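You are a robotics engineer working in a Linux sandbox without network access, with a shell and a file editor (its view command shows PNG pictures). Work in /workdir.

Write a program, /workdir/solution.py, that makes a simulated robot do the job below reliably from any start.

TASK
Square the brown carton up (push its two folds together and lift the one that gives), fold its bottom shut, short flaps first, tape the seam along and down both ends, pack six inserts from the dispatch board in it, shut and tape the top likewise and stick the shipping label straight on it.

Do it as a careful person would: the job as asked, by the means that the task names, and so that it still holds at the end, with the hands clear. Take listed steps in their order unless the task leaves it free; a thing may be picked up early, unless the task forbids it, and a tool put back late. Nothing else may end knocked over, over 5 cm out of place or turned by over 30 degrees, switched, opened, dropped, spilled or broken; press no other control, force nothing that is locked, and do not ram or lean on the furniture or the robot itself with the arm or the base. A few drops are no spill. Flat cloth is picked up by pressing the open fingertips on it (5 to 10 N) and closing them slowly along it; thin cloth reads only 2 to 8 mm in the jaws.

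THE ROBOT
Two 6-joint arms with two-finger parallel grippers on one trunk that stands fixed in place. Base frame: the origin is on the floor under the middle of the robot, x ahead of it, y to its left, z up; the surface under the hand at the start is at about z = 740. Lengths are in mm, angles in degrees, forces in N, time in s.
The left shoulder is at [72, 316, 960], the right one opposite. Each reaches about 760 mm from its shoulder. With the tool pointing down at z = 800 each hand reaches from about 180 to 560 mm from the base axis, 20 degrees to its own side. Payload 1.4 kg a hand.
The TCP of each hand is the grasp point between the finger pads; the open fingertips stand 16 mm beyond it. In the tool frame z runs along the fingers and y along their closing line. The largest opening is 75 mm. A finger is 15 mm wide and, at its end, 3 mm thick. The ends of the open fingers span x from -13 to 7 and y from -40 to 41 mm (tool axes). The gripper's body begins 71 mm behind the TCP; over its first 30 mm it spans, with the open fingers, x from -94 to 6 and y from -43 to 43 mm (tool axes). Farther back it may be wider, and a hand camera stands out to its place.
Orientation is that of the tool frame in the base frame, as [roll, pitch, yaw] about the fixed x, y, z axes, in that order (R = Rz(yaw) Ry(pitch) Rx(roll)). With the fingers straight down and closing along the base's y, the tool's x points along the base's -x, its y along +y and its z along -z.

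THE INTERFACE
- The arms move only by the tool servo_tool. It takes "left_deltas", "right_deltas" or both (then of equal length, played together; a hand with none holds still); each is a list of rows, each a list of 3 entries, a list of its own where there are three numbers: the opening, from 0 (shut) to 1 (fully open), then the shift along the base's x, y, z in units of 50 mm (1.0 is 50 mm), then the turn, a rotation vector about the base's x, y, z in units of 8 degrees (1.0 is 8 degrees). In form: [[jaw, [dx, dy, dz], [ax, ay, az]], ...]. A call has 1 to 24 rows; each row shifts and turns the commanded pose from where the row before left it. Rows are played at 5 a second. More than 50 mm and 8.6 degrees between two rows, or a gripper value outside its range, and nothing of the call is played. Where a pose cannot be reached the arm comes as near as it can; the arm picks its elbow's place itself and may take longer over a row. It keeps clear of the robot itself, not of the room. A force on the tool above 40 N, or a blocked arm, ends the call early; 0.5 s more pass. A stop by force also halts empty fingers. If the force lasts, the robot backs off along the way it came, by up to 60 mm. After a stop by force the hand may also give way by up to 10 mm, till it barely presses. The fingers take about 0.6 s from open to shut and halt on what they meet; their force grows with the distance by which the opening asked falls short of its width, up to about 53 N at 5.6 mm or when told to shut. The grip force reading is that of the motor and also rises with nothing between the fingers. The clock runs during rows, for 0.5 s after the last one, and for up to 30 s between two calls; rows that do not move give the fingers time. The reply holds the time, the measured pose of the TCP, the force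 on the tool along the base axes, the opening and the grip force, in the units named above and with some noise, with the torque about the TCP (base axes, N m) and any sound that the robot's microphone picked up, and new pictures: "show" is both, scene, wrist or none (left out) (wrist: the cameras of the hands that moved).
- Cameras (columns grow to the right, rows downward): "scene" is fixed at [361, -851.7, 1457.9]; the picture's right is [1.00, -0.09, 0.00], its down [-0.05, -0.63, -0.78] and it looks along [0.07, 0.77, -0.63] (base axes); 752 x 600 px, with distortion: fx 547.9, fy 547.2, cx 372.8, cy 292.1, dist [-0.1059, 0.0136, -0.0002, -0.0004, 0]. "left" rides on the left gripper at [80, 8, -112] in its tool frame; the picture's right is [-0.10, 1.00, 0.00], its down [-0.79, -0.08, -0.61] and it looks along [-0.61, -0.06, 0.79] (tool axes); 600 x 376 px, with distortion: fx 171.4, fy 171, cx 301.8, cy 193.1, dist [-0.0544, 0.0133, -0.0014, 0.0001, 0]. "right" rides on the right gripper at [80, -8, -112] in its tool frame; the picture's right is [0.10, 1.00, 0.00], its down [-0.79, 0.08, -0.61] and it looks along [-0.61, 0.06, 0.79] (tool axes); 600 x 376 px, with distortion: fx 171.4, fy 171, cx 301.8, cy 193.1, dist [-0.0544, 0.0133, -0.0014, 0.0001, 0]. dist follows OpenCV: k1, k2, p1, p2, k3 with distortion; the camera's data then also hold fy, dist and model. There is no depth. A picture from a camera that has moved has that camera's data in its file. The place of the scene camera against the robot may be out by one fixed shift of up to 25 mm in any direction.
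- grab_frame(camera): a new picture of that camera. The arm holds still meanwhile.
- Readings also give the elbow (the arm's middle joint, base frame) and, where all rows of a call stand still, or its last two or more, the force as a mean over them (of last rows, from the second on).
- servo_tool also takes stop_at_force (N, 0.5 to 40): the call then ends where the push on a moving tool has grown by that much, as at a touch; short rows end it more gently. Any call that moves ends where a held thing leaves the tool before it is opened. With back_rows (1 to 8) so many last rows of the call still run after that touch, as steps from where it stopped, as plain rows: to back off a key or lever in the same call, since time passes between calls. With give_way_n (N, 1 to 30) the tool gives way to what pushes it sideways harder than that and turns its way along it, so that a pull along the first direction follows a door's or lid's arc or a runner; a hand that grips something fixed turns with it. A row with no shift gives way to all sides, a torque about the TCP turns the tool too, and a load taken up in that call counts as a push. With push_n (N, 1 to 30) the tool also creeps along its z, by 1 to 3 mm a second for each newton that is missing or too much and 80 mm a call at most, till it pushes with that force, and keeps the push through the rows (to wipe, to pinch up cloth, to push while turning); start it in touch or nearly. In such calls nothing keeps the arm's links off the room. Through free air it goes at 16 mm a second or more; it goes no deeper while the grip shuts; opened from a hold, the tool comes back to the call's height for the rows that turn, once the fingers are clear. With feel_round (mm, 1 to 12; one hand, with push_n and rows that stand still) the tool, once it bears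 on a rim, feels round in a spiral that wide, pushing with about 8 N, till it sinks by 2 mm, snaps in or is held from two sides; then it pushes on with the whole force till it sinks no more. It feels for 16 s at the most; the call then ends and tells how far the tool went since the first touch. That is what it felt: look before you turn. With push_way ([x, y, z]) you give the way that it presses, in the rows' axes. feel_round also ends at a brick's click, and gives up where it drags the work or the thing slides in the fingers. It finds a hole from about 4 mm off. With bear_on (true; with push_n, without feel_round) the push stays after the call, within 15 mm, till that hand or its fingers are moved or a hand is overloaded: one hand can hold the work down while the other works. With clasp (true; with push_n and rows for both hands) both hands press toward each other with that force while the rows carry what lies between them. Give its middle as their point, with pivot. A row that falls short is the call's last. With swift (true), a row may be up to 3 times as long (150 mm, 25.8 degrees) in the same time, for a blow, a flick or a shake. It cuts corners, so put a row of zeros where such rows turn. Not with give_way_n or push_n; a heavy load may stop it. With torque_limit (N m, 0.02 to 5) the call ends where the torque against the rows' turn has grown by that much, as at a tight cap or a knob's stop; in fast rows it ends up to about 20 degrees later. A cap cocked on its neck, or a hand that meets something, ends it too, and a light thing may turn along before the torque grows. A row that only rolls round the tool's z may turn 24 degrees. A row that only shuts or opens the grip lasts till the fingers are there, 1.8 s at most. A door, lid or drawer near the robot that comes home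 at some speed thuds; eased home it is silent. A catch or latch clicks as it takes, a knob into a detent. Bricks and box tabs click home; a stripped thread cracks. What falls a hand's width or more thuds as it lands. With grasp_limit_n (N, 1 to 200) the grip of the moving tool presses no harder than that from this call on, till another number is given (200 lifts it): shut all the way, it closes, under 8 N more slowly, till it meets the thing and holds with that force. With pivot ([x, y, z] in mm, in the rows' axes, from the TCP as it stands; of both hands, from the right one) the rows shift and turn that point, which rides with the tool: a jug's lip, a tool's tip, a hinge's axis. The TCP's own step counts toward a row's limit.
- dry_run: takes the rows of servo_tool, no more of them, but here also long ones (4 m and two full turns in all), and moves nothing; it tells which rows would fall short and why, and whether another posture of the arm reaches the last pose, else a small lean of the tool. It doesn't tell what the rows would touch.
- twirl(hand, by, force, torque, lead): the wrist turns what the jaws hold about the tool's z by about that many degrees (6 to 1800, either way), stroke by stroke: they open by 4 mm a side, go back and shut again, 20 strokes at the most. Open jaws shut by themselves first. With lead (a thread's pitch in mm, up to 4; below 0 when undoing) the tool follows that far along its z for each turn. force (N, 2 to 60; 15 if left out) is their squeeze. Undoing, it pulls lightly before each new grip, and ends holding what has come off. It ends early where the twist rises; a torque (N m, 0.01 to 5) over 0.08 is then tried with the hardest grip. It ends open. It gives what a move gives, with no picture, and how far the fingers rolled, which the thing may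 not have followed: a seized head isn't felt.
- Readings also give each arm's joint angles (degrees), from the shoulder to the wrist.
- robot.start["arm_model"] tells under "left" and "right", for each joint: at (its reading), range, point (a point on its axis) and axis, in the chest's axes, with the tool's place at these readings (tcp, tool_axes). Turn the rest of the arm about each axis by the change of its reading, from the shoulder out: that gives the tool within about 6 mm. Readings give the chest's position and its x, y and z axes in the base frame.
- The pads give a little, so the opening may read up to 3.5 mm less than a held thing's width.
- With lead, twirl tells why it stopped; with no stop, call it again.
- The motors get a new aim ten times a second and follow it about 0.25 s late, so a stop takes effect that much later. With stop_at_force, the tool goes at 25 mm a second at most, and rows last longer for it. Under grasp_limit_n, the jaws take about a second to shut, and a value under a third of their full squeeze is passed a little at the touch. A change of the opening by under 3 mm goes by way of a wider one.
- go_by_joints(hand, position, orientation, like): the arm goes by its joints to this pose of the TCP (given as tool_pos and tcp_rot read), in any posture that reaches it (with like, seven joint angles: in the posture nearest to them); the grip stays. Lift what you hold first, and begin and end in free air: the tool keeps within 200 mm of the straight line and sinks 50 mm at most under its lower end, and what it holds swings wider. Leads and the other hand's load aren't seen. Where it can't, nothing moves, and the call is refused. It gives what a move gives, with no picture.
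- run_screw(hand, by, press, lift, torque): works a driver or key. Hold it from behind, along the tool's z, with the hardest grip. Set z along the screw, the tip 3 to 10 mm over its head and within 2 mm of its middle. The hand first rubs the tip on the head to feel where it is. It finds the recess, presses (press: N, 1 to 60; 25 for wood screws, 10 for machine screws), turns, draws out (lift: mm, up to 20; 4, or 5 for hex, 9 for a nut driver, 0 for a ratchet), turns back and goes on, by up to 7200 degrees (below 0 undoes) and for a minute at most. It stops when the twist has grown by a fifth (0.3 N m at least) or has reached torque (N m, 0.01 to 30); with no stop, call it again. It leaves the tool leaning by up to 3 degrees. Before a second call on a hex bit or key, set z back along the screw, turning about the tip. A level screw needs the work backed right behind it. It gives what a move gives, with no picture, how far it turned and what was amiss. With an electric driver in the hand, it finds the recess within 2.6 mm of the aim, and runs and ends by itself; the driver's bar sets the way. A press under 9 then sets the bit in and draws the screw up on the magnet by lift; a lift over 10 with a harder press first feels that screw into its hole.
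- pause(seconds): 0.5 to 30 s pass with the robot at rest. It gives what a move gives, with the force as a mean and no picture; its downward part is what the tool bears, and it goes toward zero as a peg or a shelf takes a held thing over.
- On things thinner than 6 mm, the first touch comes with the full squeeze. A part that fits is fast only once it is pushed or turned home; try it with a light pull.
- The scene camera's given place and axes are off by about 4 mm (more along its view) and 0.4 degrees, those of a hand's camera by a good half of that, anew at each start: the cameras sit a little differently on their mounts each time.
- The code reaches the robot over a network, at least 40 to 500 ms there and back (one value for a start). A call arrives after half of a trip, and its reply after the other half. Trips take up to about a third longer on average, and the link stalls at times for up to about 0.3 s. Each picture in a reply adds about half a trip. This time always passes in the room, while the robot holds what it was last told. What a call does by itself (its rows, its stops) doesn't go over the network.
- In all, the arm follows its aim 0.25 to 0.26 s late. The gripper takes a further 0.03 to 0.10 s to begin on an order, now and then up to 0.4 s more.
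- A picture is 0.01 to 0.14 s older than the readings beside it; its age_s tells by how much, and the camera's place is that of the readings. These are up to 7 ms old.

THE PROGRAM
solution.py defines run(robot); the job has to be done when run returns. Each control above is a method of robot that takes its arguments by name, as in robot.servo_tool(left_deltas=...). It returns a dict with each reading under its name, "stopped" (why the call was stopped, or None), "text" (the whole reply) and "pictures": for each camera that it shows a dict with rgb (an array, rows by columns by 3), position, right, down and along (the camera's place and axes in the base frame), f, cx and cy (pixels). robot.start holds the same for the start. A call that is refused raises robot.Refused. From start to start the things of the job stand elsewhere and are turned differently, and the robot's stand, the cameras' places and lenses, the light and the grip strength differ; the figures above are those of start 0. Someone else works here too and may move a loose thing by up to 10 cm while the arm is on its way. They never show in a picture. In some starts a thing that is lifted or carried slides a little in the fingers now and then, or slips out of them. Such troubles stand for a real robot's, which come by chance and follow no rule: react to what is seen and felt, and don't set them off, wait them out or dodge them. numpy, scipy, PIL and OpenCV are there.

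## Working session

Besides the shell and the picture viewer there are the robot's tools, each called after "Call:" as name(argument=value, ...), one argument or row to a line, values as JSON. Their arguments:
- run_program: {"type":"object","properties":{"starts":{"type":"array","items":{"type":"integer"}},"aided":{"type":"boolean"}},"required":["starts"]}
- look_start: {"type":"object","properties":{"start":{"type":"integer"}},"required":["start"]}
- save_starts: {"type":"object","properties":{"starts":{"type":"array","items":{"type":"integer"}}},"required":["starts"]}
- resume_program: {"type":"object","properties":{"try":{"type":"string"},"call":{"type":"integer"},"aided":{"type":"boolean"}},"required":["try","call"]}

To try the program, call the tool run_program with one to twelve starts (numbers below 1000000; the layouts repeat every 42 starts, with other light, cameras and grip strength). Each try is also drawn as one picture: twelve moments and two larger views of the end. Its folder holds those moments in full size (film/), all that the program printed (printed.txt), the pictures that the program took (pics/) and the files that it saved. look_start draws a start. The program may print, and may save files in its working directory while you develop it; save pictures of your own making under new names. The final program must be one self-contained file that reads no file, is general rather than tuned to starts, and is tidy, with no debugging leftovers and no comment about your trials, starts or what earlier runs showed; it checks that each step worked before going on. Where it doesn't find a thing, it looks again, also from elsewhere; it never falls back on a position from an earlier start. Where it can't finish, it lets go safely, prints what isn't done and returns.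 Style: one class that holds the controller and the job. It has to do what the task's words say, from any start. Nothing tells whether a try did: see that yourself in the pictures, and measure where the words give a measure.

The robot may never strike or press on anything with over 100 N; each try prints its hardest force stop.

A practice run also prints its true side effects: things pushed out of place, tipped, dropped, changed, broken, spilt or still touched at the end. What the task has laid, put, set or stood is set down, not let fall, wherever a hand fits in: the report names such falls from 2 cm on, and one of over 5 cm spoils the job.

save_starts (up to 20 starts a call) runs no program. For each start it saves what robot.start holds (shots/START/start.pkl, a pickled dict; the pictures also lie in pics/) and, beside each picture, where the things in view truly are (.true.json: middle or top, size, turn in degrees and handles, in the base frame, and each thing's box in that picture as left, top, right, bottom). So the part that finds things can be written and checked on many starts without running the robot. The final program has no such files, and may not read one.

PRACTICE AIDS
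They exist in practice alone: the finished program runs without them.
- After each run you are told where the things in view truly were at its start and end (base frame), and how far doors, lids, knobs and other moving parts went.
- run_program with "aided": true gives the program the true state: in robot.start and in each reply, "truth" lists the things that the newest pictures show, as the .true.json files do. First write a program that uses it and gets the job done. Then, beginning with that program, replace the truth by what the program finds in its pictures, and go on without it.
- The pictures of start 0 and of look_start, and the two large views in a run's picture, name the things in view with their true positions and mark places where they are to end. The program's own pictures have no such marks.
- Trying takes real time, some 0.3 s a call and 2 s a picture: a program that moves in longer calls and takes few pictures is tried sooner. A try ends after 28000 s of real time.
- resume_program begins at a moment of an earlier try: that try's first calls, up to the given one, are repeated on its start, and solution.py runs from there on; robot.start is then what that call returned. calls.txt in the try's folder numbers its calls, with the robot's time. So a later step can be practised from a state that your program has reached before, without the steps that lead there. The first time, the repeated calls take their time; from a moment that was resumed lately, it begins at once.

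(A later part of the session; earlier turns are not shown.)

Call:
run_program(
  starts=[86,87,88,89,91,92,94,96,101,106,122,125],
  aided=true,
)

```text
start 86: the program ran to its end; ended at 1529 s after 816 calls; force stops 0; side effects: none; picture: runs/068_start86/film.png
truly, at the start (base frame, mm): brown carton middle [338.0, -74.0, 742.0], turned -91.0 degrees; insert middle [540.0, 169.0, 765.0], turned 21.0 degrees; brown carton inside top [294.0, -73.0, 828.0], turned -91.0 degrees; insert middle [464.0, 137.0, 765.0], turned 24.0 degrees; insert middle [424.0, 230.0, 765.0], turned 23.0 degrees; insert middle [383.0, 324.0, 765.0], turned 22.0 degrees; insert middle [499.0, 263.0, 765.0], turned 25.0 degrees; insert middle [459.0, 357.0, 765.0], turned 24.0 degrees; shipping label middle [443.0, -583.0, 823.0], turned -91.0 degrees; brown carton left bottom flap middle [249.0, -37.0, 749.0], turned to 0.0 degrees (shut 90.0, open 0.0); brown carton front bottom flap middle [245.0, -72.0, 742.0], turned to 0.0 degrees (shut 90.0, open 0.0); brown carton left wall middle [339.0, -39.0, 749.0], turned to 2.0 degrees (shut 90.0, open 0.0); dispatch board middle [463.0, 243.0, 744.0], turned 23.0 degrees; brown carton left top flap middle [429.0, -41.0, 749.0], turned to 0.0 degrees (shut 90.0, open 0.0); brown carton front top flap middle [432.0, -76.0, 742.0], turned to 0.0 degrees (shut 90.0, open 0.0); brown carton back bottom flap middle [241.0, -242.0, 752.0], turned to 0.0 degrees (shut 90.0, open 0.0)
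truly, at the end (base frame, mm): brown carton middle [503.0, -106.0, 792.0], turned -90.0 degrees; insert middle [387.0, -27.0, 764.0], turned -179.0 degrees; brown carton inside top [416.0, -106.0, 748.0], turned -90.0 degrees; insert middle [449.0, -26.0, 764.0], turned -179.0 degrees; insert middle [442.0, -176.0, 764.0], turned -1.0 degrees; insert middle [383.0, -180.0, 771.0], turned -88.0 degrees; insert middle [424.0, 230.0, 765.0], turned 23.0 degrees; shipping label middle [443.0, -583.0, 823.0], turned -91.0 degrees; insert middle [383.0, 324.0, 765.0], turned 22.0 degrees; blue tape gun middle [395.0, -443.0, 777.0], turned 0.0 degrees; brown carton right top flap middle [418.0, -262.0, 869.0], turned to -45.9 degrees (shut 90.0, open 0.0); taping board middle [399.0, -512.0, 744.0], turned -91.0 degrees; label feeder middle [469.0, -583.0, 785.0], turned -91.0 degrees; brown carton right wall middle [417.0, -231.0, 792.0], turned to 87.7 degrees (shut 90.0, open 0.0); dispatch board middle [463.0, 243.0, 744.0], turned 23.0 degrees; brown carton back top flap middle [326.0, -113.0, 886.0], turned to -5.2 degrees (shut 90.0, open 0.0)
truly, parts that move: brown carton left bottom flap turns from 90 (shut) to 0 (open) degrees: 0 at the start, 0 to 161.1 on the way, 89.7 at the end; brown carton front bottom flap turns from 90 (shut) to 0 (open) degrees: 0 at the start, -4.2 to 90.3 on the way, 90 at the end; brown carton left wall turns from 90 (shut) to 0 (open) degrees: 2 at the start, 2 to 135 on the way, 87.7 at the end; brown carton left top flap turns from 90 (shut) to 0 (open) degrees: 0 at the start, -1.4 to 0 on the way, -1.4 at the end; brown carton front top flap turns from 90 (shut) to 0 (open) degrees: 0 at the start, -0.9 to 6.1 on the way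, -0.8 at the end; brown carton back bottom flap turns from 90 (shut) to 0 (open) degrees: 0 at the start, 0 to 90.3 on the way, 90 at the end; brown carton right wall turns from 90 (shut) to 0 (open) degrees: 2 at the start, 2 to 135 on the way, 87.7 at the end; brown carton right bottom flap turns from 90 (shut) to 0 (open) degrees: -0 at the start, -0 to 161.2 on the way, 89.7 at the end

start 87: the program ran to its end; ended at 1755 s after 920 calls; force stops 0; side effects: none; picture: runs/068_start87/film.png
truly, at the start (base frame, mm): brown carton middle [410.0, 71.0, 742.0], turned -92.0 degrees; insert middle [483.0, 479.0, 765.0], turned 120.0 degrees; brown carton inside top [365.0, 73.0, 828.0], turned -92.0 degrees; insert middle [354.0, 301.0, 765.0], turned 121.0 degrees; insert middle [526.0, 410.0, 765.0], turned 123.0 degrees; insert middle [440.0, 356.0, 765.0], turned 122.0 degrees; insert middle [310.0, 370.0, 765.0], turned 123.0 degrees; insert middle [396.0, 425.0, 765.0], turned 124.0 degrees; shipping label middle [470.0, -433.0, 823.0], turned -91.0 degrees; brown carton front bottom flap middle [316.0, 75.0, 742.0], turned to 0.0 degrees (shut 90.0, open 0.0); brown carton left bottom flap middle [321.0, 110.0, 749.0], turned to 0.0 degrees (shut 90.0, open 0.0); brown carton back bottom flap middle [309.0, -95.0, 752.0], turned to 0.0 degrees (shut 90.0, open 0.0); brown carton left wall middle [411.0, 106.0, 749.0], turned to 2.0 degrees (shut 90.0, open 0.0); brown carton back wall middle [403.0, -99.0, 752.0], turned to 178.0 degrees (shut 90.0, open 0.0); dispatch board middle [422.0, 392.0, 744.0], turned 122.0 degrees; brown carton front top flap middle [504.0, 67.0, 742.0], turned to 0.0 degrees (shut 90.0, open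 0.0)
truly, at the end (base frame, mm): brown carton middle [509.0, 26.0, 792.0], turned -46.0 degrees; shipping label middle [411.0, -62.0, 846.0], turned 45.0 degrees; label feeder middle [500.0, -436.0, 785.0], turned -91.0 degrees; taping board middle [431.0, -365.0, 744.0], turned -91.0 degrees; dispatch board middle [422.0, 392.0, 744.0], turned 122.0 degrees; blue tape gun middle [429.0, -298.0, 777.0], turned 1.0 degrees; brown carton back wall middle [383.0, -94.0, 792.0], turned to 89.7 degrees (shut 90.0, open 0.0)
truly, parts that move: brown carton front bottom flap turns from 90 (shut) to 0 (open) degrees: 0 at the start, -5.5 to 90.3 on the way, 90 at the end; brown carton left bottom flap turns from 90 (shut) to 0 (open) degrees: 0 at the start, 0 to 160.3 on the way, 89.7 at the end; brown carton back bottom flap turns from 90 (shut) to 0 (open) degrees: 0 at the start, -5.6 to 90.3 on the way, 90 at the end; brown carton left wall turns from 90 (shut) to 0 (open) degrees: 2 at the start, 2 to 135 on the way, 90.3 at the end; brown carton back wall turns from 90 (shut) to 0 (open) degrees: 178 at the start, 45 to 178 on the way, 89.7 at the end; brown carton front top flap turns from 90 (shut) to 0 (open) degrees: 0 at the start, -3.1 to 90.3 on the way, 90.1 at the end; brown carton left top flap turns from 90 (shut) to 0 (open) degrees: 0 at the start, 0 to 131.4 on the way, 89.8 at the end; brown carton back top flap turns from 90 (shut) to 0 (open) degrees: 0 at the start, -11.9 to 90.3 on the way, 89.2 at the end

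start 88: the program ran to its end; ended at 1868 s after 956 calls; force stops 0; side effects: none; picture: runs/068_start88/film.png
truly, at the start (base frame, mm): brown carton middle [520.0, 72.0, 742.0], turned -93.0 degrees; insert middle [514.0, 499.0, 765.0], turned -137.0 degrees; brown carton inside top [476.0, 75.0, 828.0], turned -93.0 degrees; insert middle [582.0, 423.0, 765.0], turned -138.0 degrees; insert middle [589.0, 292.0, 765.0], turned -137.0 degrees; insert middle [521.0, 368.0, 765.0], turned -136.0 degrees; insert middle [650.0, 347.0, 765.0], turned -139.0 degrees; insert middle [453.0, 444.0, 765.0], turned -140.0 degrees; shipping label middle [599.0, -429.0, 823.0], turned -88.0 degrees; brown carton back bottom flap middle [418.0, -93.0, 752.0], turned to 0.0 degrees (shut 90.0, open 0.0); brown carton right bottom flap middle [420.0, -128.0, 745.0], turned to -0.0 degrees (shut 90.0, open 0.0); brown carton front bottom flap middle [426.0, 77.0, 742.0], turned to 0.0 degrees (shut 90.0, open 0.0); brown carton left bottom flap middle [432.0, 112.0, 749.0], turned to 0.0 degrees (shut 90.0, open 0.0); brown carton back wall middle [512.0, -97.0, 752.0], turned to 178.0 degrees (shut 90.0, open 0.0); brown carton left wall middle [522.0, 107.0, 749.0], turned to 2.0 degrees (shut 90.0, open 0.0); brown carton back top flap middle [605.0, -102.0, 752.0], turned to 0.0 degrees (shut 90.0, open 0.0)
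truly, at the end (base frame, mm): brown carton middle [523.0, 24.0, 792.0], turned -47.0 degrees; shipping label middle [507.0, -20.0, 845.0], turned 44.0 degrees; dispatch board middle [549.0, 398.0, 744.0], turned -138.0 degrees; taping board middle [555.0, -363.0, 744.0], turned -87.0 degrees; label feeder middle [630.0, -430.0, 785.0], turned -87.0 degrees; blue tape gun middle [561.0, -297.0, 777.0], turned 5.0 degrees; brown carton back wall middle [399.0, -98.0, 792.0], turned to 92.2 degrees (shut 90.0, open 0.0)
truly, parts that move: brown carton back bottom flap turns from 90 (shut) to 0 (open) degrees: 0 at the start, -3.5 to 90.3 on the way, 90 at the end; brown carton right bottom flap turns from 90 (shut) to 0 (open) degrees: -0 at the start, -0 to 164.1 on the way, 89.7 at the end; brown carton front bottom flap turns from 90 (shut) to 0 (open) degrees: 0 at the start, -8 to 90.3 on the way, 90 at the end; brown carton left bottom flap turns from 90 (shut) to 0 (open) degrees: 0 at the start, 0 to 161 on the way, 89.7 at the end; brown carton back wall turns from 90 (shut) to 0 (open) degrees: 178 at the start, 45 to 178 on the way, 92.2 at the end; brown carton left wall turns from 90 (shut) to 0 (open) degrees: 2 at the start, 2 to 135 on the way, 87.8 at the end; brown carton back top flap turns from 90 (shut) to 0 (open) degrees: 0 at the start, -9 to 90.3 on the way, 89.4 at the end; brown carton left top flap turns from 90 (shut) to 0 (open) degrees: 0 at the start, 0 to 131.4 on the way, 89.9 at the end

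start 89: the program ran to its end; ended at 1259 s after 654 calls; force stops 0; side effects: insert was let fall 4 cm into its place; picture: runs/068_start89/film.png
truly, at the start (base frame, mm): brown carton middle [487.0, 123.0, 742.0], turned -85.0 degrees; insert middle [503.0, 356.0, 765.0], turned 31.0 degrees; brown carton inside top [442.0, 119.0, 828.0], turned -85.0 degrees; insert middle [575.0, 397.0, 765.0], turned 28.0 degrees; insert middle [452.0, 444.0, 765.0], turned 30.0 degrees; insert middle [401.0, 532.0, 765.0], turned 29.0 degrees; insert middle [473.0, 573.0, 765.0], turned 31.0 degrees; insert middle [524.0, 485.0, 765.0], turned 32.0 degrees; shipping label middle [497.0, -390.0, 823.0], turned -80.0 degrees; brown carton back bottom flap middle [407.0, -54.0, 752.0], turned to 0.0 degrees (shut 90.0, open 0.0); brown carton front bottom flap middle [393.0, 115.0, 742.0], turned to 0.0 degrees (shut 90.0, open 0.0); brown carton left bottom flap middle [394.0, 150.0, 749.0], turned to 0.0 degrees (shut 90.0, open 0.0); dispatch board middle [490.0, 461.0, 744.0], turned 30.0 degrees; brown carton back wall middle [501.0, -46.0, 752.0], turned to 178.0 degrees (shut 90.0, open 0.0); brown carton left wall middle [484.0, 158.0, 749.0], turned to 2.0 degrees (shut 90.0, open 0.0); blue tape gun middle [432.0, -260.0, 777.0], turned 12.0 degrees
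truly, at the end (base frame, mm): brown carton middle [480.0, -21.0, 792.0], turned -94.0 degrees; insert middle [425.0, -26.0, 762.0], turned 175.0 degrees; insert middle [419.0, 516.0, 784.0], turned 14.0 degrees; shipping label middle [497.0, -390.0, 823.0], turned -80.0 degrees; dispatch board middle [490.0, 461.0, 744.0], turned 30.0 degrees; label feeder middle [523.0, -385.0, 785.0], turned -80.0 degrees; taping board middle [441.0, -329.0, 744.0], turned -80.0 degrees; blue tape gun middle [421.0, -259.0, 777.0], turned 12.0 degrees; brown carton right top flap middle [385.0, -140.0, 882.0], turned to -0.7 degrees (shut 90.0, open 0.0); brown carton left top flap middle [401.0, 103.0, 882.0], turned to 0.8 degrees (shut 90.0, open 0.0); brown carton right wall middle [384.0, -139.0, 792.0], turned to 87.7 degrees (shut 90.0, open 0.0); brown carton left wall middle [401.0, 104.0, 792.0], turned to 87.7 degrees (shut 90.0, open 0.0)
truly, parts that move: brown carton back bottom flap turns from 90 (shut) to 0 (open) degrees: 0 at the start, -0.5 to 90.3 on the way, 89.9 at the end; brown carton front bottom flap turns from 90 (shut) to 0 (open) degrees: 0 at the start, -4.8 to 90.3 on the way, 89.9 at the end; brown carton left bottom flap turns from 90 (shut) to 0 (open) degrees: 0 at the start, 0 to 163.4 on the way, 89.7 at the end; brown carton back wall turns from 90 (shut) to 0 (open) degrees: 178 at the start, 45 to 178 on the way, 92.3 at the end; brown carton left wall turns from 90 (shut) to 0 (open) degrees: 2 at the start, 2 to 135 on the way, 87.7 at the end; brown carton left top flap turns from 90 (shut) to 0 (open) degrees: 0 at the start, 0 to 3.5 on the way, 0.8 at the end; brown carton back top flap turns from 90 (shut) to 0 (open) degrees: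 0 at the start, -9.9 to 6.4 on the way, -0.6 at the end; brown carton front top flap turns from 90 (shut) to 0 (open) degrees: 0 at the start, -1.6 to 4.5 on the way, 1.2 at the end

start 91: the program ran to its end; ended at 1729 s after 856 calls; force stops 0; side effects: none; picture: runs/068_start91/film.png
truly, at the start (base frame, mm): brown carton middle [395.0, 50.0, 742.0], turned -86.0 degrees; insert middle [501.0, 255.0, 765.0], turned 172.0 degrees; brown carton inside top [351.0, 47.0, 828.0], turned -86.0 degrees; insert middle [513.0, 356.0, 765.0], turned 173.0 degrees; insert middle [432.0, 366.0, 765.0], turned 175.0 degrees; insert middle [444.0, 467.0, 765.0], turned 171.0 degrees; insert middle [419.0, 265.0, 765.0], turned 174.0 degrees; insert middle [525.0, 457.0, 765.0], turned 174.0 degrees; shipping label middle [471.0, -482.0, 823.0], turned -96.0 degrees; brown carton left bottom flap middle [303.0, 79.0, 749.0], turned to 0.0 degrees (shut 90.0, open 0.0); brown carton front bottom flap middle [302.0, 43.0, 742.0], turned to 0.0 degrees (shut 90.0, open 0.0); brown carton left wall middle [393.0, 85.0, 749.0], turned to 2.0 degrees (shut 90.0, open 0.0); brown carton back bottom flap middle [313.0, -126.0, 752.0], turned to 0.0 degrees (shut 90.0, open 0.0); brown carton right bottom flap middle [319.0, -161.0, 745.0], turned to -0.0 degrees (shut 90.0, open 0.0); brown carton back wall middle [407.0, -120.0, 752.0], turned to 178.0 degrees (shut 90.0, open 0.0); dispatch board middle [473.0, 365.0, 744.0], turned 173.0 degrees
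truly, at the end (base frame, mm): brown carton middle [513.0, 11.0, 792.0], turned -54.0 degrees; shipping label middle [411.0, -59.0, 845.0], turned 37.0 degrees; dispatch board middle [473.0, 365.0, 744.0], turned 173.0 degrees; taping board middle [436.0, -409.0, 744.0], turned -96.0 degrees; label feeder middle [500.0, -486.0, 785.0], turned -96.0 degrees; blue tape gun middle [443.0, -338.0, 777.0], turned -5.0 degrees
truly, parts that move: brown carton left bottom flap turns from 90 (shut) to 0 (open) degrees: 0 at the start, 0 to 159.9 on the way, 89.7 at the end; brown carton front bottom flap turns from 90 (shut) to 0 (open) degrees: 0 at the start, -4.5 to 90.3 on the way, 90 at the end; brown carton left wall turns from 90 (shut) to 0 (open) degrees: 2 at the start, 2 to 135 on the way, 87.7 at the end; brown carton back bottom flap turns from 90 (shut) to 0 (open) degrees: 0 at the start, -3.3 to 90.3 on the way, 90 at the end; brown carton right bottom flap turns from 90 (shut) to 0 (open) degrees: -0 at the start, -0.1 to 158 on the way, 89.7 at the end; brown carton back wall turns from 90 (shut) to 0 (open) degrees: 178 at the start, 45 to 178 on the way, 92.3 at the end; brown carton left top flap turns from 90 (shut) to 0 (open) degrees: 0 at the start, 0 to 131.4 on the way, 89.8 at the end; brown carton right wall turns from 90 (shut) to 0 (open) degrees: 2 at the start, 2 to 135 on the way, 87.7 at the end

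start 92: the program ran to its end; ended at 1527 s after 774 calls; force stops 0; side effects: none; picture: runs/068_start92/film.png
truly, at the start (base frame, mm): insert middle [559.0, 299.0, 765.0], turned -105.0 degrees; brown carton inside top [468.0, 74.0, 828.0], turned -115.0 degrees; insert middle [484.0, 406.0, 765.0], turned -106.0 degrees; insert middle [363.0, 356.0, 765.0], turned -108.0 degrees; insert middle [461.0, 327.0, 765.0], turned -104.0 degrees; insert middle [386.0, 435.0, 765.0], turned -105.0 degrees; insert middle [582.0, 378.0, 765.0], turned -107.0 degrees; shipping label middle [588.0, -490.0, 823.0], turned -75.0 degrees; brown carton back bottom flap middle [350.0, -58.0, 752.0], turned to 0.0 degrees (shut 90.0, open 0.0); brown carton right bottom flap middle [338.0, -92.0, 745.0], turned to -0.0 degrees (shut 90.0, open 0.0); brown carton back wall middle [435.0, -99.0, 752.0], turned to 178.0 degrees (shut 90.0, open 0.0); brown carton right wall middle [420.0, -131.0, 745.0], turned to 2.0 degrees (shut 90.0, open 0.0); brown carton front bottom flap middle [423.0, 95.0, 742.0], turned to 0.0 degrees (shut 90.0, open 0.0); brown carton left bottom flap middle [442.0, 125.0, 749.0], turned to 0.0 degrees (shut 90.0, open 0.0); brown carton back top flap middle [519.0, -139.0, 752.0], turned to 0.0 degrees (shut 90.0, open 0.0); brown carton right top flap middle [501.0, -169.0, 745.0], turned to -0.0 degrees (shut 90.0, open 0.0)
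truly, at the end (base frame, mm): brown carton middle [528.0, 25.0, 792.0], turned -50.0 degrees; shipping label middle [432.0, -61.0, 845.0], turned 42.0 degrees; dispatch board middle [469.0, 368.0, 744.0], turned -106.0 degrees; blue tape gun middle [504.0, -370.0, 777.0], turned 17.0 degrees; taping board middle [528.0, -435.0, 744.0], turned -75.0 degrees; label feeder middle [614.0, -483.0, 785.0], turned -75.0 degrees; brown carton back wall middle [399.0, -92.0, 792.0], turned to 92.3 degrees (shut 90.0, open 0.0)
truly, parts that move: brown carton back bottom flap turns from 90 (shut) to 0 (open) degrees: 0 at the start, 0 to 90.3 on the way, 90 at the end; brown carton right bottom flap turns from 90 (shut) to 0 (open) degrees: -0 at the start, -0 to 164.1 on the way, 89.7 at the end; brown carton back wall turns from 90 (shut) to 0 (open) degrees: 178 at the start, 45 to 178 on the way, 92.3 at the end; brown carton right wall turns from 90 (shut) to 0 (open) degrees: 2 at the start, 2 to 135 on the way, 87.7 at the end; brown carton front bottom flap turns from 90 (shut) to 0 (open) degrees: 0 at the start, -3.1 to 90.3 on the way, 90 at the end; brown carton left bottom flap turns from 90 (shut) to 0 (open) degrees: 0 at the start, 0 to 160.8 on the way, 89.7 at the end; brown carton back top flap turns from 90 (shut) to 0 (open) degrees: 0 at the start, -11.8 to 90.3 on the way, 90 at the end; brown carton right top flap turns from 90 (shut) to 0 (open) degrees: -0 at the start, -0 to 131.4 on the way, 89.8 at the end

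start 94: the program ran to its end; ended at 1658 s after 884 calls; force stops 0; side effects: none; picture: runs/068_start94/film.png
truly, at the start (base frame, mm): insert middle [446.0, 392.0, 765.0], turned -101.0 degrees; brown carton inside top [509.0, 166.0, 828.0], turned -113.0 degrees; insert middle [460.0, 473.0, 765.0], turned -98.0 degrees; insert middle [547.0, 375.0, 765.0], turned -97.0 degrees; insert middle [648.0, 358.0, 765.0], turned -98.0 degrees; insert middle [661.0, 439.0, 765.0], turned -100.0 degrees; insert middle [560.0, 456.0, 765.0], turned -99.0 degrees; shipping label middle [590.0, -385.0, 823.0], turned -90.0 degrees; brown carton back bottom flap middle [398.0, 28.0, 752.0], turned to 0.0 degrees (shut 90.0, open 0.0); brown carton right bottom flap middle [388.0, -6.0, 745.0], turned to -0.0 degrees (shut 90.0, open 0.0); brown carton back wall middle [485.0, -8.0, 752.0], turned to 178.0 degrees (shut 90.0, open 0.0); brown carton right wall middle [471.0, -41.0, 745.0], turned to 2.0 degrees (shut 90.0, open 0.0); brown carton front bottom flap middle [463.0, 185.0, 742.0], turned to 0.0 degrees (shut 90.0, open 0.0); brown carton left bottom flap middle [480.0, 215.0, 749.0], turned to 0.0 degrees (shut 90.0, open 0.0); brown carton right top flap middle [554.0, -75.0, 745.0], turned to -0.0 degrees (shut 90.0, open 0.0); brown carton back top flap middle [571.0, -44.0, 752.0], turned to 0.0 degrees (shut 90.0, open 0.0)
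truly, at the end (base frame, mm): brown carton middle [519.0, 47.0, 792.0], turned -52.0 degrees; shipping label middle [496.0, 14.0, 845.0], turned 39.0 degrees; dispatch board middle [550.0, 416.0, 744.0], turned -99.0 degrees; taping board middle [547.0, -316.0, 744.0], turned -90.0 degrees; label feeder middle [618.0, -386.0, 785.0], turned -90.0 degrees; blue tape gun middle [545.0, -248.0, 777.0], turned 1.0 degrees; brown carton left wall middle [377.0, 86.0, 792.0], turned to 87.8 degrees (shut 90.0, open 0.0)
truly, parts that move: brown carton back bottom flap turns from 90 (shut) to 0 (open) degrees: 0 at the start, 0 to 90.3 on the way, 90 at the end; brown carton right bottom flap turns from 90 (shut) to 0 (open) degrees: -0 at the start, -0 to 164.2 on the way, 89.7 at the end; brown carton back wall turns from 90 (shut) to 0 (open) degrees: 178 at the start, 45 to 178 on the way, 92.2 at the end; brown carton right wall turns from 90 (shut) to 0 (open) degrees: 2 at the start, 2 to 135 on the way, 87.8 at the end; brown carton front bottom flap turns from 90 (shut) to 0 (open) degrees: 0 at the start, -3.1 to 90.3 on the way, 89.9 at the end; brown carton left bottom flap turns from 90 (shut) to 0 (open) degrees: 0 at the start, 0 to 161.3 on the way, 89.7 at the end; brown carton right top flap turns from 90 (shut) to 0 (open) degrees: -0 at the start, -0.1 to 131.4 on the way, 89.9 at the end; brown carton back top flap turns from 90 (shut) to 0 (open) degrees: 0 at the start, -10 to 90.3 on the way, 89.8 at the end

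start 96: the program ran to its end; ended at 1972 s after 1000 calls; force stops 1, the hardest at 40 N; side effects: none; picture: runs/068_start96/film.png
truly, at the start (base frame, mm): brown carton middle [385.0, -15.0, 742.0], turned -90.0 degrees; insert middle [409.0, 187.0, 765.0], turned -150.0 degrees; brown carton inside top [340.0, -15.0, 828.0], turned -90.0 degrees; insert middle [383.0, 406.0, 765.0], turned -150.0 degrees; insert middle [481.0, 227.0, 765.0], turned -152.0 degrees; insert middle [432.0, 316.0, 765.0], turned -151.0 degrees; insert middle [311.0, 366.0, 765.0], turned -153.0 degrees; insert middle [360.0, 277.0, 765.0], turned -149.0 degrees; shipping label middle [440.0, -535.0, 823.0], turned -90.0 degrees; brown carton left bottom flap middle [295.0, 20.0, 749.0], turned to 0.0 degrees (shut 90.0, open 0.0); brown carton front bottom flap middle [291.0, -15.0, 742.0], turned to 0.0 degrees (shut 90.0, open 0.0); dispatch board middle [394.0, 300.0, 744.0], turned -151.0 degrees; brown carton left wall middle [385.0, 20.0, 749.0], turned to 2.0 degrees (shut 90.0, open 0.0); brown carton back bottom flap middle [291.0, -185.0, 752.0], turned to 0.0 degrees (shut 90.0, open 0.0); brown carton left top flap middle [475.0, 20.0, 749.0], turned to 0.0 degrees (shut 90.0, open 0.0); brown carton back wall middle [385.0, -185.0, 752.0], turned to 178.0 degrees (shut 90.0, open 0.0)
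truly, at the end (base frame, mm): brown carton middle [509.0, 17.0, 792.0], turned -52.0 degrees; shipping label middle [462.0, -489.0, 822.0], turned -165.0 degrees; blue tape gun middle [399.0, -399.0, 777.0], turned 3.0 degrees; taping board middle [398.0, -467.0, 744.0], turned -90.0 degrees; label feeder middle [469.0, -537.0, 785.0], turned -90.0 degrees; dispatch board middle [394.0, 300.0, 744.0], turned -151.0 degrees; brown carton back wall middle [376.0, -95.0, 792.0], turned to 91.8 degrees (shut 90.0, open 0.0)
truly, parts that move: brown carton left bottom flap turns from 90 (shut) to 0 (open) degrees: 0 at the start, 0 to 155.3 on the way, 89.7 at the end; brown carton front bottom flap turns from 90 (shut) to 0 (open) degrees: 0 at the start, -3.1 to 90 on the way, 90 at the end; brown carton left wall turns from 90 (shut) to 0 (open) degrees: 2 at the start, 2 to 135 on the way, 88.2 at the end; brown carton back bottom flap turns from 90 (shut) to 0 (open) degrees: 0 at the start, 0 to 90.3 on the way, 90 at the end; brown carton left top flap turns from 90 (shut) to 0 (open) degrees: 0 at the start, 0 to 131.4 on the way, 90 at the end; brown carton back wall turns from 90 (shut) to 0 (open) degrees: 178 at the start, 45 to 178 on the way, 91.8 at the end; brown carton right bottom flap turns from 90 (shut) to 0 (open) degrees: -0 at the start, -0 to 163.4 on the way, 89.7 at the end; brown carton right wall turns from 90 (shut) to 0 (open) degrees: 2 at the start, 2 to 135 on the way, 88.2 at the end

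start 101: the program ran to its end; ended at 2640 s after 1235 calls; force stops 1, the hardest at 40 N; side effects: none; picture: runs/068_start101/film.png
truly, at the start (base frame, mm): brown carton middle [490.0, -23.0, 742.0], turned -92.0 degrees; insert middle [531.0, 415.0, 765.0], turned -34.0 degrees; brown carton inside top [445.0, -21.0, 828.0], turned -92.0 degrees; insert middle [489.0, 199.0, 765.0], turned -35.0 degrees; insert middle [600.0, 370.0, 765.0], turned -32.0 degrees; insert middle [545.0, 284.0, 765.0], turned -31.0 degrees; insert middle [420.0, 243.0, 765.0], turned -32.0 degrees; insert middle [476.0, 329.0, 765.0], turned -33.0 degrees; shipping label middle [538.0, -526.0, 823.0], turned -94.0 degrees; brown carton front bottom flap middle [396.0, -19.0, 742.0], turned to 0.0 degrees (shut 90.0, open 0.0); brown carton left bottom flap middle [401.0, 16.0, 749.0], turned to 0.0 degrees (shut 90.0, open 0.0); brown carton back bottom flap middle [390.0, -189.0, 752.0], turned to 0.0 degrees (shut 90.0, open 0.0); brown carton right bottom flap middle [392.0, -224.0, 745.0], turned to -0.0 degrees (shut 90.0, open 0.0); brown carton left wall middle [491.0, 12.0, 749.0], turned to 2.0 degrees (shut 90.0, open 0.0); brown carton back wall middle [484.0, -192.0, 752.0], turned to 178.0 degrees (shut 90.0, open 0.0); brown carton right wall middle [482.0, -228.0, 745.0], turned to 2.0 degrees (shut 90.0, open 0.0)
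truly, at the end (base frame, mm): brown carton middle [535.0, 11.0, 792.0], turned -49.0 degrees; shipping label middle [434.0, -74.0, 846.0], turned 42.0 degrees; blue tape gun middle [496.0, -387.0, 777.0], turned -2.0 degrees; taping board middle [503.0, -457.0, 744.0], turned -94.0 degrees; label feeder middle [569.0, -531.0, 785.0], turned -94.0 degrees; dispatch board middle [508.0, 306.0, 744.0], turned -33.0 degrees; brown carton back wall middle [408.0, -108.0, 792.0], turned to 92.2 degrees (shut 90.0, open 0.0); brown carton back top flap middle [440.0, -80.0, 844.0], turned to 89.2 degrees (shut 90.0, open 0.0); brown carton right top flap middle [521.0, -109.0, 839.0], turned to 89.8 degrees (shut 90.0, open 0.0)
truly, parts that move: brown carton front bottom flap turns from 90 (shut) to 0 (open) degrees: 0 at the start, -4.5 to 90.3 on the way, 90 at the end; brown carton left bottom flap turns from 90 (shut) to 0 (open) degrees: 0 at the start, 0 to 164.7 on the way, 89.7 at the end; brown carton back bottom flap turns from 90 (shut) to 0 (open) degrees: 0 at the start, -0.8 to 90.3 on the way, 90 at the end; brown carton right bottom flap turns from 90 (shut) to 0 (open) degrees: -0 at the start, -0 to 162.8 on the way, 89.7 at the end; brown carton left wall turns from 90 (shut) to 0 (open) degrees: 2 at the start, 2 to 135 on the way, 87.8 at the end; brown carton back wall turns from 90 (shut) to 0 (open) degrees: 178 at the start, 45 to 178 on the way, 92.2 at the end; brown carton right wall turns from 90 (shut) to 0 (open) degrees: 2 at the start, 2 to 135 on the way, 87.8 at the end; brown carton front top flap turns from 90 (shut) to 0 (open) degrees: 0 at the start, -1 to 90.3 on the way, 90 at the end

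start 106: the program ran to its end; ended at 1780 s after 918 calls; force stops 0; side effects: none; picture: runs/068_start106/film.png
truly, at the start (base frame, mm): brown carton middle [424.0, 150.0, 742.0], turned -84.0 degrees; insert middle [512.0, 379.0, 765.0], turned 90.0 degrees; brown carton inside top [379.0, 145.0, 828.0], turned -84.0 degrees; insert middle [308.0, 384.0, 765.0], turned 88.0 degrees; insert middle [513.0, 461.0, 765.0], turned 87.0 degrees; insert middle [411.0, 464.0, 765.0], turned 91.0 degrees; insert middle [410.0, 382.0, 765.0], turned 89.0 degrees; insert middle [309.0, 466.0, 765.0], turned 90.0 degrees; shipping label middle [505.0, -377.0, 823.0], turned -91.0 degrees; brown carton back bottom flap middle [347.0, -29.0, 752.0], turned to 0.0 degrees (shut 90.0, open 0.0); brown carton front bottom flap middle [330.0, 140.0, 742.0], turned to 0.0 degrees (shut 90.0, open 0.0); brown carton left bottom flap middle [331.0, 176.0, 749.0], turned to 0.0 degrees (shut 90.0, open 0.0); brown carton back wall middle [440.0, -19.0, 752.0], turned to 178.0 degrees (shut 90.0, open 0.0); brown carton left wall middle [420.0, 185.0, 749.0], turned to 2.0 degrees (shut 90.0, open 0.0); brown carton back top flap middle [534.0, -10.0, 752.0], turned to 0.0 degrees (shut 90.0, open 0.0); brown carton front top flap middle [517.0, 159.0, 742.0], turned to 0.0 degrees (shut 90.0, open 0.0)
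truly, at the end (base frame, mm): brown carton middle [517.0, 64.0, 792.0], turned -46.0 degrees; shipping label middle [424.0, -21.0, 846.0], turned 45.0 degrees; dispatch board middle [414.0, 423.0, 744.0], turned 89.0 degrees; label feeder middle [536.0, -378.0, 785.0], turned -90.0 degrees; taping board middle [465.0, -308.0, 744.0], turned -90.0 degrees; blue tape gun middle [453.0, -244.0, 777.0], turned 2.0 degrees
truly, parts that move: brown carton back bottom flap turns from 90 (shut) to 0 (open) degrees: 0 at the start, -1.5 to 90.3 on the way, 90 at the end; brown carton front bottom flap turns from 90 (shut) to 0 (open) degrees: 0 at the start, -3.9 to 90.3 on the way, 90 at the end; brown carton left bottom flap turns from 90 (shut) to 0 (open) degrees: 0 at the start, 0 to 164.6 on the way, 89.7 at the end; brown carton back wall turns from 90 (shut) to 0 (open) degrees: 178 at the start, 45 to 178 on the way, 92.2 at the end; brown carton left wall turns from 90 (shut) to 0 (open) degrees: 2 at the start, 2 to 135 on the way, 87.8 at the end; brown carton back top flap turns from 90 (shut) to 0 (open) degrees: 0 at the start, -10.7 to 90.3 on the way, 89.5 at the end; brown carton front top flap turns from 90 (shut) to 0 (open) degrees: 0 at the start, -0.8 to 90.3 on the way, 90 at the end; brown carton left top flap turns from 90 (shut) to 0 (open) degrees: 0 at the start, 0 to 131.4 on the way, 89.8 at the end

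start 122: the program ran to its end; ended at 1820 s after 848 calls; force stops 0; side effects: none; picture: runs/068_start122/film.png
truly, at the start (base frame, mm): brown carton middle [385.0, -69.0, 742.0], turned -76.0 degrees; insert middle [487.0, 152.0, 765.0], turned -94.0 degrees; brown carton inside top [342.0, -80.0, 828.0], turned -76.0 degrees; insert middle [290.0, 250.0, 765.0], turned -94.0 degrees; insert middle [494.0, 233.0, 765.0], turned -96.0 degrees; insert middle [284.0, 169.0, 765.0], turned -97.0 degrees; insert middle [385.0, 160.0, 765.0], turned -93.0 degrees; insert middle [392.0, 242.0, 765.0], turned -95.0 degrees; shipping label middle [387.0, -583.0, 823.0], turned -86.0 degrees; brown carton left bottom flap middle [289.0, -57.0, 749.0], turned to 0.0 degrees (shut 90.0, open 0.0); brown carton front bottom flap middle [294.0, -92.0, 742.0], turned to 0.0 degrees (shut 90.0, open 0.0); brown carton left wall middle [376.0, -35.0, 749.0], turned to 2.0 degrees (shut 90.0, open 0.0); brown carton back bottom flap middle [336.0, -257.0, 752.0], turned to 0.0 degrees (shut 90.0, open 0.0); brown carton back wall middle [427.0, -234.0, 752.0], turned to 178.0 degrees (shut 90.0, open 0.0); brown carton left top flap middle [463.0, -13.0, 749.0], turned to 0.0 degrees (shut 90.0, open 0.0); brown carton front top flap middle [476.0, -46.0, 742.0], turned to 0.0 degrees (shut 90.0, open 0.0)
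truly, at the end (base frame, mm): brown carton middle [524.0, -28.0, 792.0], turned -37.0 degrees; shipping label middle [387.0, -583.0, 823.0], turned -86.0 degrees; blue tape gun middle [334.0, -452.0, 777.0], turned 7.0 degrees; label feeder middle [413.0, -582.0, 785.0], turned -86.0 degrees; taping board middle [337.0, -517.0, 744.0], turned -86.0 degrees; dispatch board middle [385.0, 201.0, 744.0], turned -95.0 degrees; brown carton back wall middle [424.0, -169.0, 792.0], turned to 92.1 degrees (shut 90.0, open 0.0); brown carton back top flap middle [450.0, -135.0, 843.0], turned to 89.6 degrees (shut 90.0, open 0.0); brown carton right top flap middle [536.0, -147.0, 839.0], turned to 90.0 degrees (shut 90.0, open 0.0)
truly, parts that move: brown carton left bottom flap turns from 90 (shut) to 0 (open) degrees: 0 at the start, 0 to 165 on the way, 89.7 at the end; brown carton front bottom flap turns from 90 (shut) to 0 (open) degrees: 0 at the start, -5.5 to 90.3 on the way, 90 at the end; brown carton left wall turns from 90 (shut) to 0 (open) degrees: 2 at the start, 2 to 135 on the way, 87.9 at the end; brown carton back bottom flap turns from 90 (shut) to 0 (open) degrees: 0 at the start, -1.9 to 90.3 on the way, 90 at the end; brown carton back wall turns from 90 (shut) to 0 (open) degrees: 178 at the start, 45 to 178 on the way, 92.1 at the end; brown carton left top flap turns from 90 (shut) to 0 (open) degrees: 0 at the start, 0 to 131.4 on the way, 90 at the end; brown carton front top flap turns from 90 (shut) to 0 (open) degrees: 0 at the start, 0 to 90.3 on the way, 90.3 at the end; brown carton right wall turns from 90 (shut) to 0 (open) degrees: 2 at the start, 2 to 135 on the way, 87.9 at the end

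start 125: the program ran to its end; ended at 322 s after 121 calls; force stops 0; side effects: none; picture: runs/068_start125/film.png
truly, at the start (base frame, mm): brown carton middle [502.0, 26.0, 742.0], turned -85.0 degrees; insert middle [640.0, 289.0, 765.0], turned -139.0 degrees; brown carton inside top [458.0, 22.0, 828.0], turned -85.0 degrees; insert middle [505.0, 442.0, 765.0], turned -137.0 degrees; insert middle [578.0, 235.0, 765.0], turned -137.0 degrees; insert middle [572.0, 365.0, 765.0], turned -138.0 degrees; insert middle [511.0, 311.0, 765.0], turned -136.0 degrees; insert middle [443.0, 387.0, 765.0], turned -140.0 degrees; shipping label middle [602.0, -478.0, 823.0], turned -88.0 degrees; brown carton front bottom flap middle [409.0, 18.0, 742.0], turned to 0.0 degrees (shut 90.0, open 0.0); brown carton back bottom flap middle [424.0, -151.0, 752.0], turned to 0.0 degrees (shut 90.0, open 0.0); brown carton left bottom flap middle [409.0, 53.0, 749.0], turned to 0.0 degrees (shut 90.0, open 0.0); brown carton right bottom flap middle [431.0, -186.0, 745.0], turned to -0.0 degrees (shut 90.0, open 0.0); brown carton left wall middle [499.0, 61.0, 749.0], turned to 2.0 degrees (shut 90.0, open 0.0); brown carton back wall middle [518.0, -143.0, 752.0], turned to 178.0 degrees (shut 90.0, open 0.0); brown carton right wall middle [521.0, -178.0, 745.0], turned to 2.0 degrees (shut 90.0, open 0.0)
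truly, at the end (base frame, mm): brown carton middle [465.0, 27.0, 742.0], turned -88.0 degrees; insert middle [640.0, 289.0, 765.0], turned -139.0 degrees; brown carton inside top [420.0, 26.0, 828.0], turned -88.0 degrees; insert middle [505.0, 442.0, 765.0], turned -137.0 degrees; insert middle [578.0, 235.0, 765.0], turned -137.0 degrees; insert middle [572.0, 365.0, 765.0], turned -138.0 degrees; insert middle [511.0, 311.0, 765.0], turned -136.0 degrees; insert middle [443.0, 387.0, 765.0], turned -140.0 degrees; shipping label middle [602.0, -478.0, 823.0], turned -88.0 degrees; taping board middle [556.0, -409.0, 744.0], turned -88.0 degrees; blue tape gun middle [557.0, -340.0, 777.0], turned 4.0 degrees; label feeder middle [628.0, -478.0, 785.0], turned -88.0 degrees; dispatch board middle [539.0, 341.0, 744.0], turned -138.0 degrees; brown carton back bottom flap middle [377.0, -146.0, 752.0], turned to 0.0 degrees (shut 90.0, open 0.0); brown carton right wall middle [473.0, -178.0, 745.0], turned to 2.0 degrees (shut 90.0, open 0.0); brown carton back wall middle [471.0, -142.0, 752.0], turned to 178.0 degrees (shut 90.0, open 0.0)
truly, parts that move: brown carton front bottom flap turns from 90 (shut) to 0 (open) degrees: 0 at the start, 0 to 0 on the way, 0 at the end; brown carton back bottom flap turns from 90 (shut) to 0 (open) degrees: 0 at the start, 0 to 0 on the way, 0 at the end; brown carton left bottom flap turns from 90 (shut) to 0 (open) degrees: 0 at the start, 0 to 0 on the way, 0 at the end; brown carton right bottom flap turns from 90 (shut) to 0 (open) degrees: -0 at the start, -0 to -0 on the way, -0 at the end; brown carton left wall turns from 90 (shut) to 0 (open) degrees: 2 at the start, 2 to 2 on the way, 2 at the end; brown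 carton back wall turns from 90 (shut) to 0 (open) degrees: 178 at the start, 178 to 178 on the way, 178 at the end; brown carton right wall turns from 90 (shut) to 0 (open) degrees: 2 at the start, 2 to 2 on the way, 2 at the end; brown carton back top flap turns from 90 (shut) to 0 (open) degrees: 0 at the start, 0 to 0 on the way, 0 at the end
```

```bash
cd /workdir; cp -r dev/src dev/src_068; bash dev/sm 068 200 14
```

```text
# 068_start101: 13 done; t=0 140 436 487 718 1059 1136 1573 1807 2404 2451 2545 2619  real 4098
 found label [ 517.8 -533.6 -95.1] 0.53
FAIL square the carton up square_up:1184>lift_fold:1098>choose:634 there is no reach or room to lift the fold
 [105] ! ['stopped in row 7 (left hand): the force on the tool passed its limit at 40 N (the readings are from after the stop); the commanded pose is now the measured one']
 rips [2. 0.]
 rips [2. 2.]
 [832] ! ['stopped in row 24 (right hand): the arm was blocked; the commanded pose is now the measured one']
FAIL tape the top tape:1965>tape:1657>tack:1611>travel:592>follow:438 the arm was stopped: stopped in row 24 (right hand): the arm was blocked; the commanded pose is now the measured one
 rips [1. 0.]
 [938] ! ['stopped in row 3 (right hand): the arm was blocked; the commanded pose is now the measured one']
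FAIL tape the top tape:1965>tape:1660>strip:1634>hover:1586>settle:477 the arm was stopped: stopped in row 3 (right hand): the arm was blocked; the commanded pose is now the measured one
 rips [1. 2.]
 [1002] ! ['stopped in row 3 (right hand): the arm was blocked; the commanded pose is now the measured one']
FAIL tape the top tape:1965>tape:1660>strip:1628>hover:1586>settle:477 the arm was stopped: stopped in row 3 (right hand): the arm was blocked; the commanded pose is now the measured one
 [1031] ! ['stopped in row 3 (right hand): the arm was blocked; the commanded pose is now the measured one']
# 068_start106: 13 done; t=0 123 295 332 545 750 816 1105 1297 1482 1519 1696 1761  real 2965
 found label [ 492.1 -383.4 -91.5] 0.67
 rips [2. 0.]
 rips [2. 2.]
 rips [2. 0.]
 rips [2. 1.]
FAIL take the label take_label:1786>bring:1370 the carton does not come to its place
 choose take and lay the label [-42. 38. 1. 40. 45.] 1.02
 choose press the label [75. 0.] 1.02
 label [ 4.9 39. 0. ] 0.6335577260428238 0.68
# 068_start122: 8 done; t=0 138 316 356 566 819 893 1262 1516 1748  real 2975
 found label [ 376.9 -583.4 -85.8] 0.53
 rips [1. 0.]
 rips [3. 2.]
 rips [3. 1.]
 [786] ! ['right hand out of reach, approached as far as the arm can: row 2 (row 2: the arm would meet the other arm; short by 3.0 mm and 1.0 degrees)']
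FAIL tape the top tape:1965>tape:1660>strip:1635>roll:1950>roll:1576 the arm fell short of its way
FAIL tape the top tape:1965>tape:1650>taping_place:1538>choose:634 there is no reach or room to tape the carton
Not done: tape the top, put the tape gun back, take the label, stick it on, confirm the label
# 068_start125: 1 done; t=0 142 318  real 488
 found label [ 576.9 -495.1 -90.1] 0.4
FAIL square the carton up square_up:1184>lift_fold:1098>choose:634 there is no reach or room to lift the fold
Not done: square the carton up, stand it up, fold its bottom shut, tape the bottom, turn it over, pack the inserts, fold its top shut, tape the top, put the tape gun back, take the label, stick it on,
# 068_start86: 6 done; t=0 119 358 394 784 988 1054 1487  real 2482
 found label [ 449.7 -574.9 -89.7] 0.54
FAIL square the carton up square_up:1184>lift_fold:1098>choose:634 there is no reach or room to lift the fold
FAIL fold its bottom shut fold_shut:1396>fold_long_flap:1311>track:487 the hand cannot follow its way
 rips [2. 0.]
 rips [2. 2.]
 [661] ! ['stopped in row 7 (left hand): the arm was blocked; the commanded pose is now the measured one']
FAIL pack the inserts pack:1747>lay_insert:1730>move:2017>move:462>follow:438 the arm was stopped: stopped in row 7 (left hand): the arm was blocked; the commanded pose is now the measured one
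 [711] ! ['stopped in row 7 (left hand): the arm was blocked (forearm on something outside); the commanded pose is now the measured one']
FAIL pack the inserts pack:1747>lay_insert:1730>move:2017>move:462>follow:438 the arm was stopped: stopped in row 7 (left hand): the arm was blocked (forearm on something outside); the commanded pose 
FAIL pack the inserts pack:1753>take_insert:1716 there is no reach or room to pack an insert
Not done: pack the inserts, fold its top shut, tape the top, put the tape gun back, take the label, stick it on, confirm the label
# 068_start87: 13 done; t=0 124 377 411 547 749 816 1109 1296 1576 1613 1671 1736  real 2999
 found label [ 474.7 -439. -91.8] 0.61
 rips [2. 0.]
 rips [2. 2.]
 rips [2. 0.]
 rips [2. 2.]
 choose take and lay the label [-42. 45. 1. 40. 45.] 1.02
 choose press the label [75. 0.] 1.0
 label [ 3.3 43.9 0. ] 1.301007253429674 0.67
# 068_start88: 13 done; t=0 128 299 340 541 843 913 1296 1476 1656 1692 1776 1846  real 3066
 found label [ 591.8 -429.9 -88.1] 0.6
 rips [2. 0.]
 rips [2. 2.]
 rips [2. 0.]
 rips [2. 2.]
 choose take and lay the label [-42. 38. 1. 40. 45.] 1.04
 choose press the label [75. 0.] 1.02
 label [-16.9 -45.9 0. ] 0.6813211152909844 0.63
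# 068_start89: 6 done; t=0 119 257 286 446 653 717 1220  real 1989
 found label [ 496.8 -387.6 -79.1] 0.64
 rips [1. 1.]
 rips [3. 3.]
 [553] ! ['stopped in row 12 (left hand): the held thing left the tool; the commanded pose is now the measured one']
FAIL pack the inserts pack:1747>lay_insert:1724>approach:600>travel:592>follow:438 the arm was stopped: stopped in row 12 (left hand): the held thing left the tool; the commanded pose is now the measu
FAIL pack the inserts pack:1753>take_insert:1718>pick:1939>pick:1407>look:2011 the insert 3 is not to be seen
Not done: pack the inserts, fold its top shut, tape the top, put the tape gun back, take the label, stick it on, confirm the label
# 068_start91: 13 done; t=0 130 337 376 529 747 815 1175 1378 1537 1575 1640 1709  real 2843
 found label [ 499. -466.3 -94. ] 0.61
 rips [2. 0.]
 rips [2. 2.]
 rips [2. 1.]
 rips [2. 3.]
 choose take and lay the label [-42. 38. 1. 40. 45.] 1.02
 choose press the label [75. 0.] 1.03
 label [ 1. 35.6 0. ] 0.9219807274769494 0.53
# 068_start92: 13 done; t=0 124 264 300 446 613 678 967 1168 1342 1385 1444 1507  real 2550
 found label [ 574.5 -492.8 -75.2] 0.59
 rips [2. 3.]
 [593] ! ['stopped in row 10 (right hand): the held thing left the tool; the commanded pose is now the measured one']
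FAIL tape the top tape:1965>tape:1655>take_gun:1457>move:2017>move:462 the arm was stopped: stopped in row 10 (right hand): the held thing left the tool; the commanded pose is now the measured one
 rips [2. 2.]
 choose take and lay the label [-42. 38. 1. 40. 45.] 1.04
 choose press the label [75. 0.] 1.03
 label [-3.8 41.9 0. ] 2.043190140383075 0.62
# 068_start94: 13 done; t=0 120 324 362 497 782 856 1193 1354 1470 1511 1570 1639  real 2812
 found label [ 590.5 -381.1 -89.7] 0.68
 [248] ! ['stopped in row 10 (right hand): the held thing left the tool; the commanded pose is now the measured one']
FAIL tape the bottom tape:1965>tape:1654>shift_gun:1506>take_gun:1457>move:2017 the arm was stopped: stopped in row 10 (right hand): the held thing left the tool; the commanded pose is now the measure
 rips [2. 0.]
 rips [2. 2.]
 [464] ! ['stopped in row 6 (left hand): the held thing left the tool; the commanded pose is now the measured one']
FAIL pack the inserts pack:1753>take_insert:1720>move:2017>move:462>follow:438 the arm was stopped: stopped in row 6 (left hand): the held thing left the tool; the commanded pose is now the measured o
 rips [2. 2.]
 choose take and lay the label [-42. 38. 1. 40. 45.] 1.04
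 choose press the label [75. 0.] 1.03
 label [ -5.2 -48. 0. ] 0.34421237819236694 0.69
# 068_start96: 10 done; t=0 128 240 279 451 792 857 1170 1368 1536 1576 1968  real 3227
 found label [ 448.7 -531.2 -89.9] 0.59
 rips [2. 0.]
FAIL tape the bottom tape:1965>tape:1660>strip:1635>roll:1950>roll:1575 the hand cannot follow its way
 rips [2. 2.]
 rips [3. 0.]
 rips [3. 2.]
 choose take and lay the label [-32. 38. 1. 40. 45.] 1.02
 [815] ! ['stopped in row 2 (right hand): the force on the tool passed its limit at 40 N (the readings are from after the stop); the commanded pose is now the measured one']
FAIL take the label take_label:1802>grip:496>send:411 the arm was stopped: stopped in row 2 (right hand): the force on the tool passed its limit at 40 N (the readings are from after the stop); the com
 choose take and lay the label [-32. 38. 1. 40. 45.] 1.02
 choose take and lay the label [-42. 38. 1. 40. 45.] 1.04
 choose take and lay the label [-42. 38. 1. 47. 45.] 1.04
 choose take and lay the label [-42. 38. 1. 40. 45.] 1.04
FAIL take the label take_label:1810 the label does not come off its feeder
```

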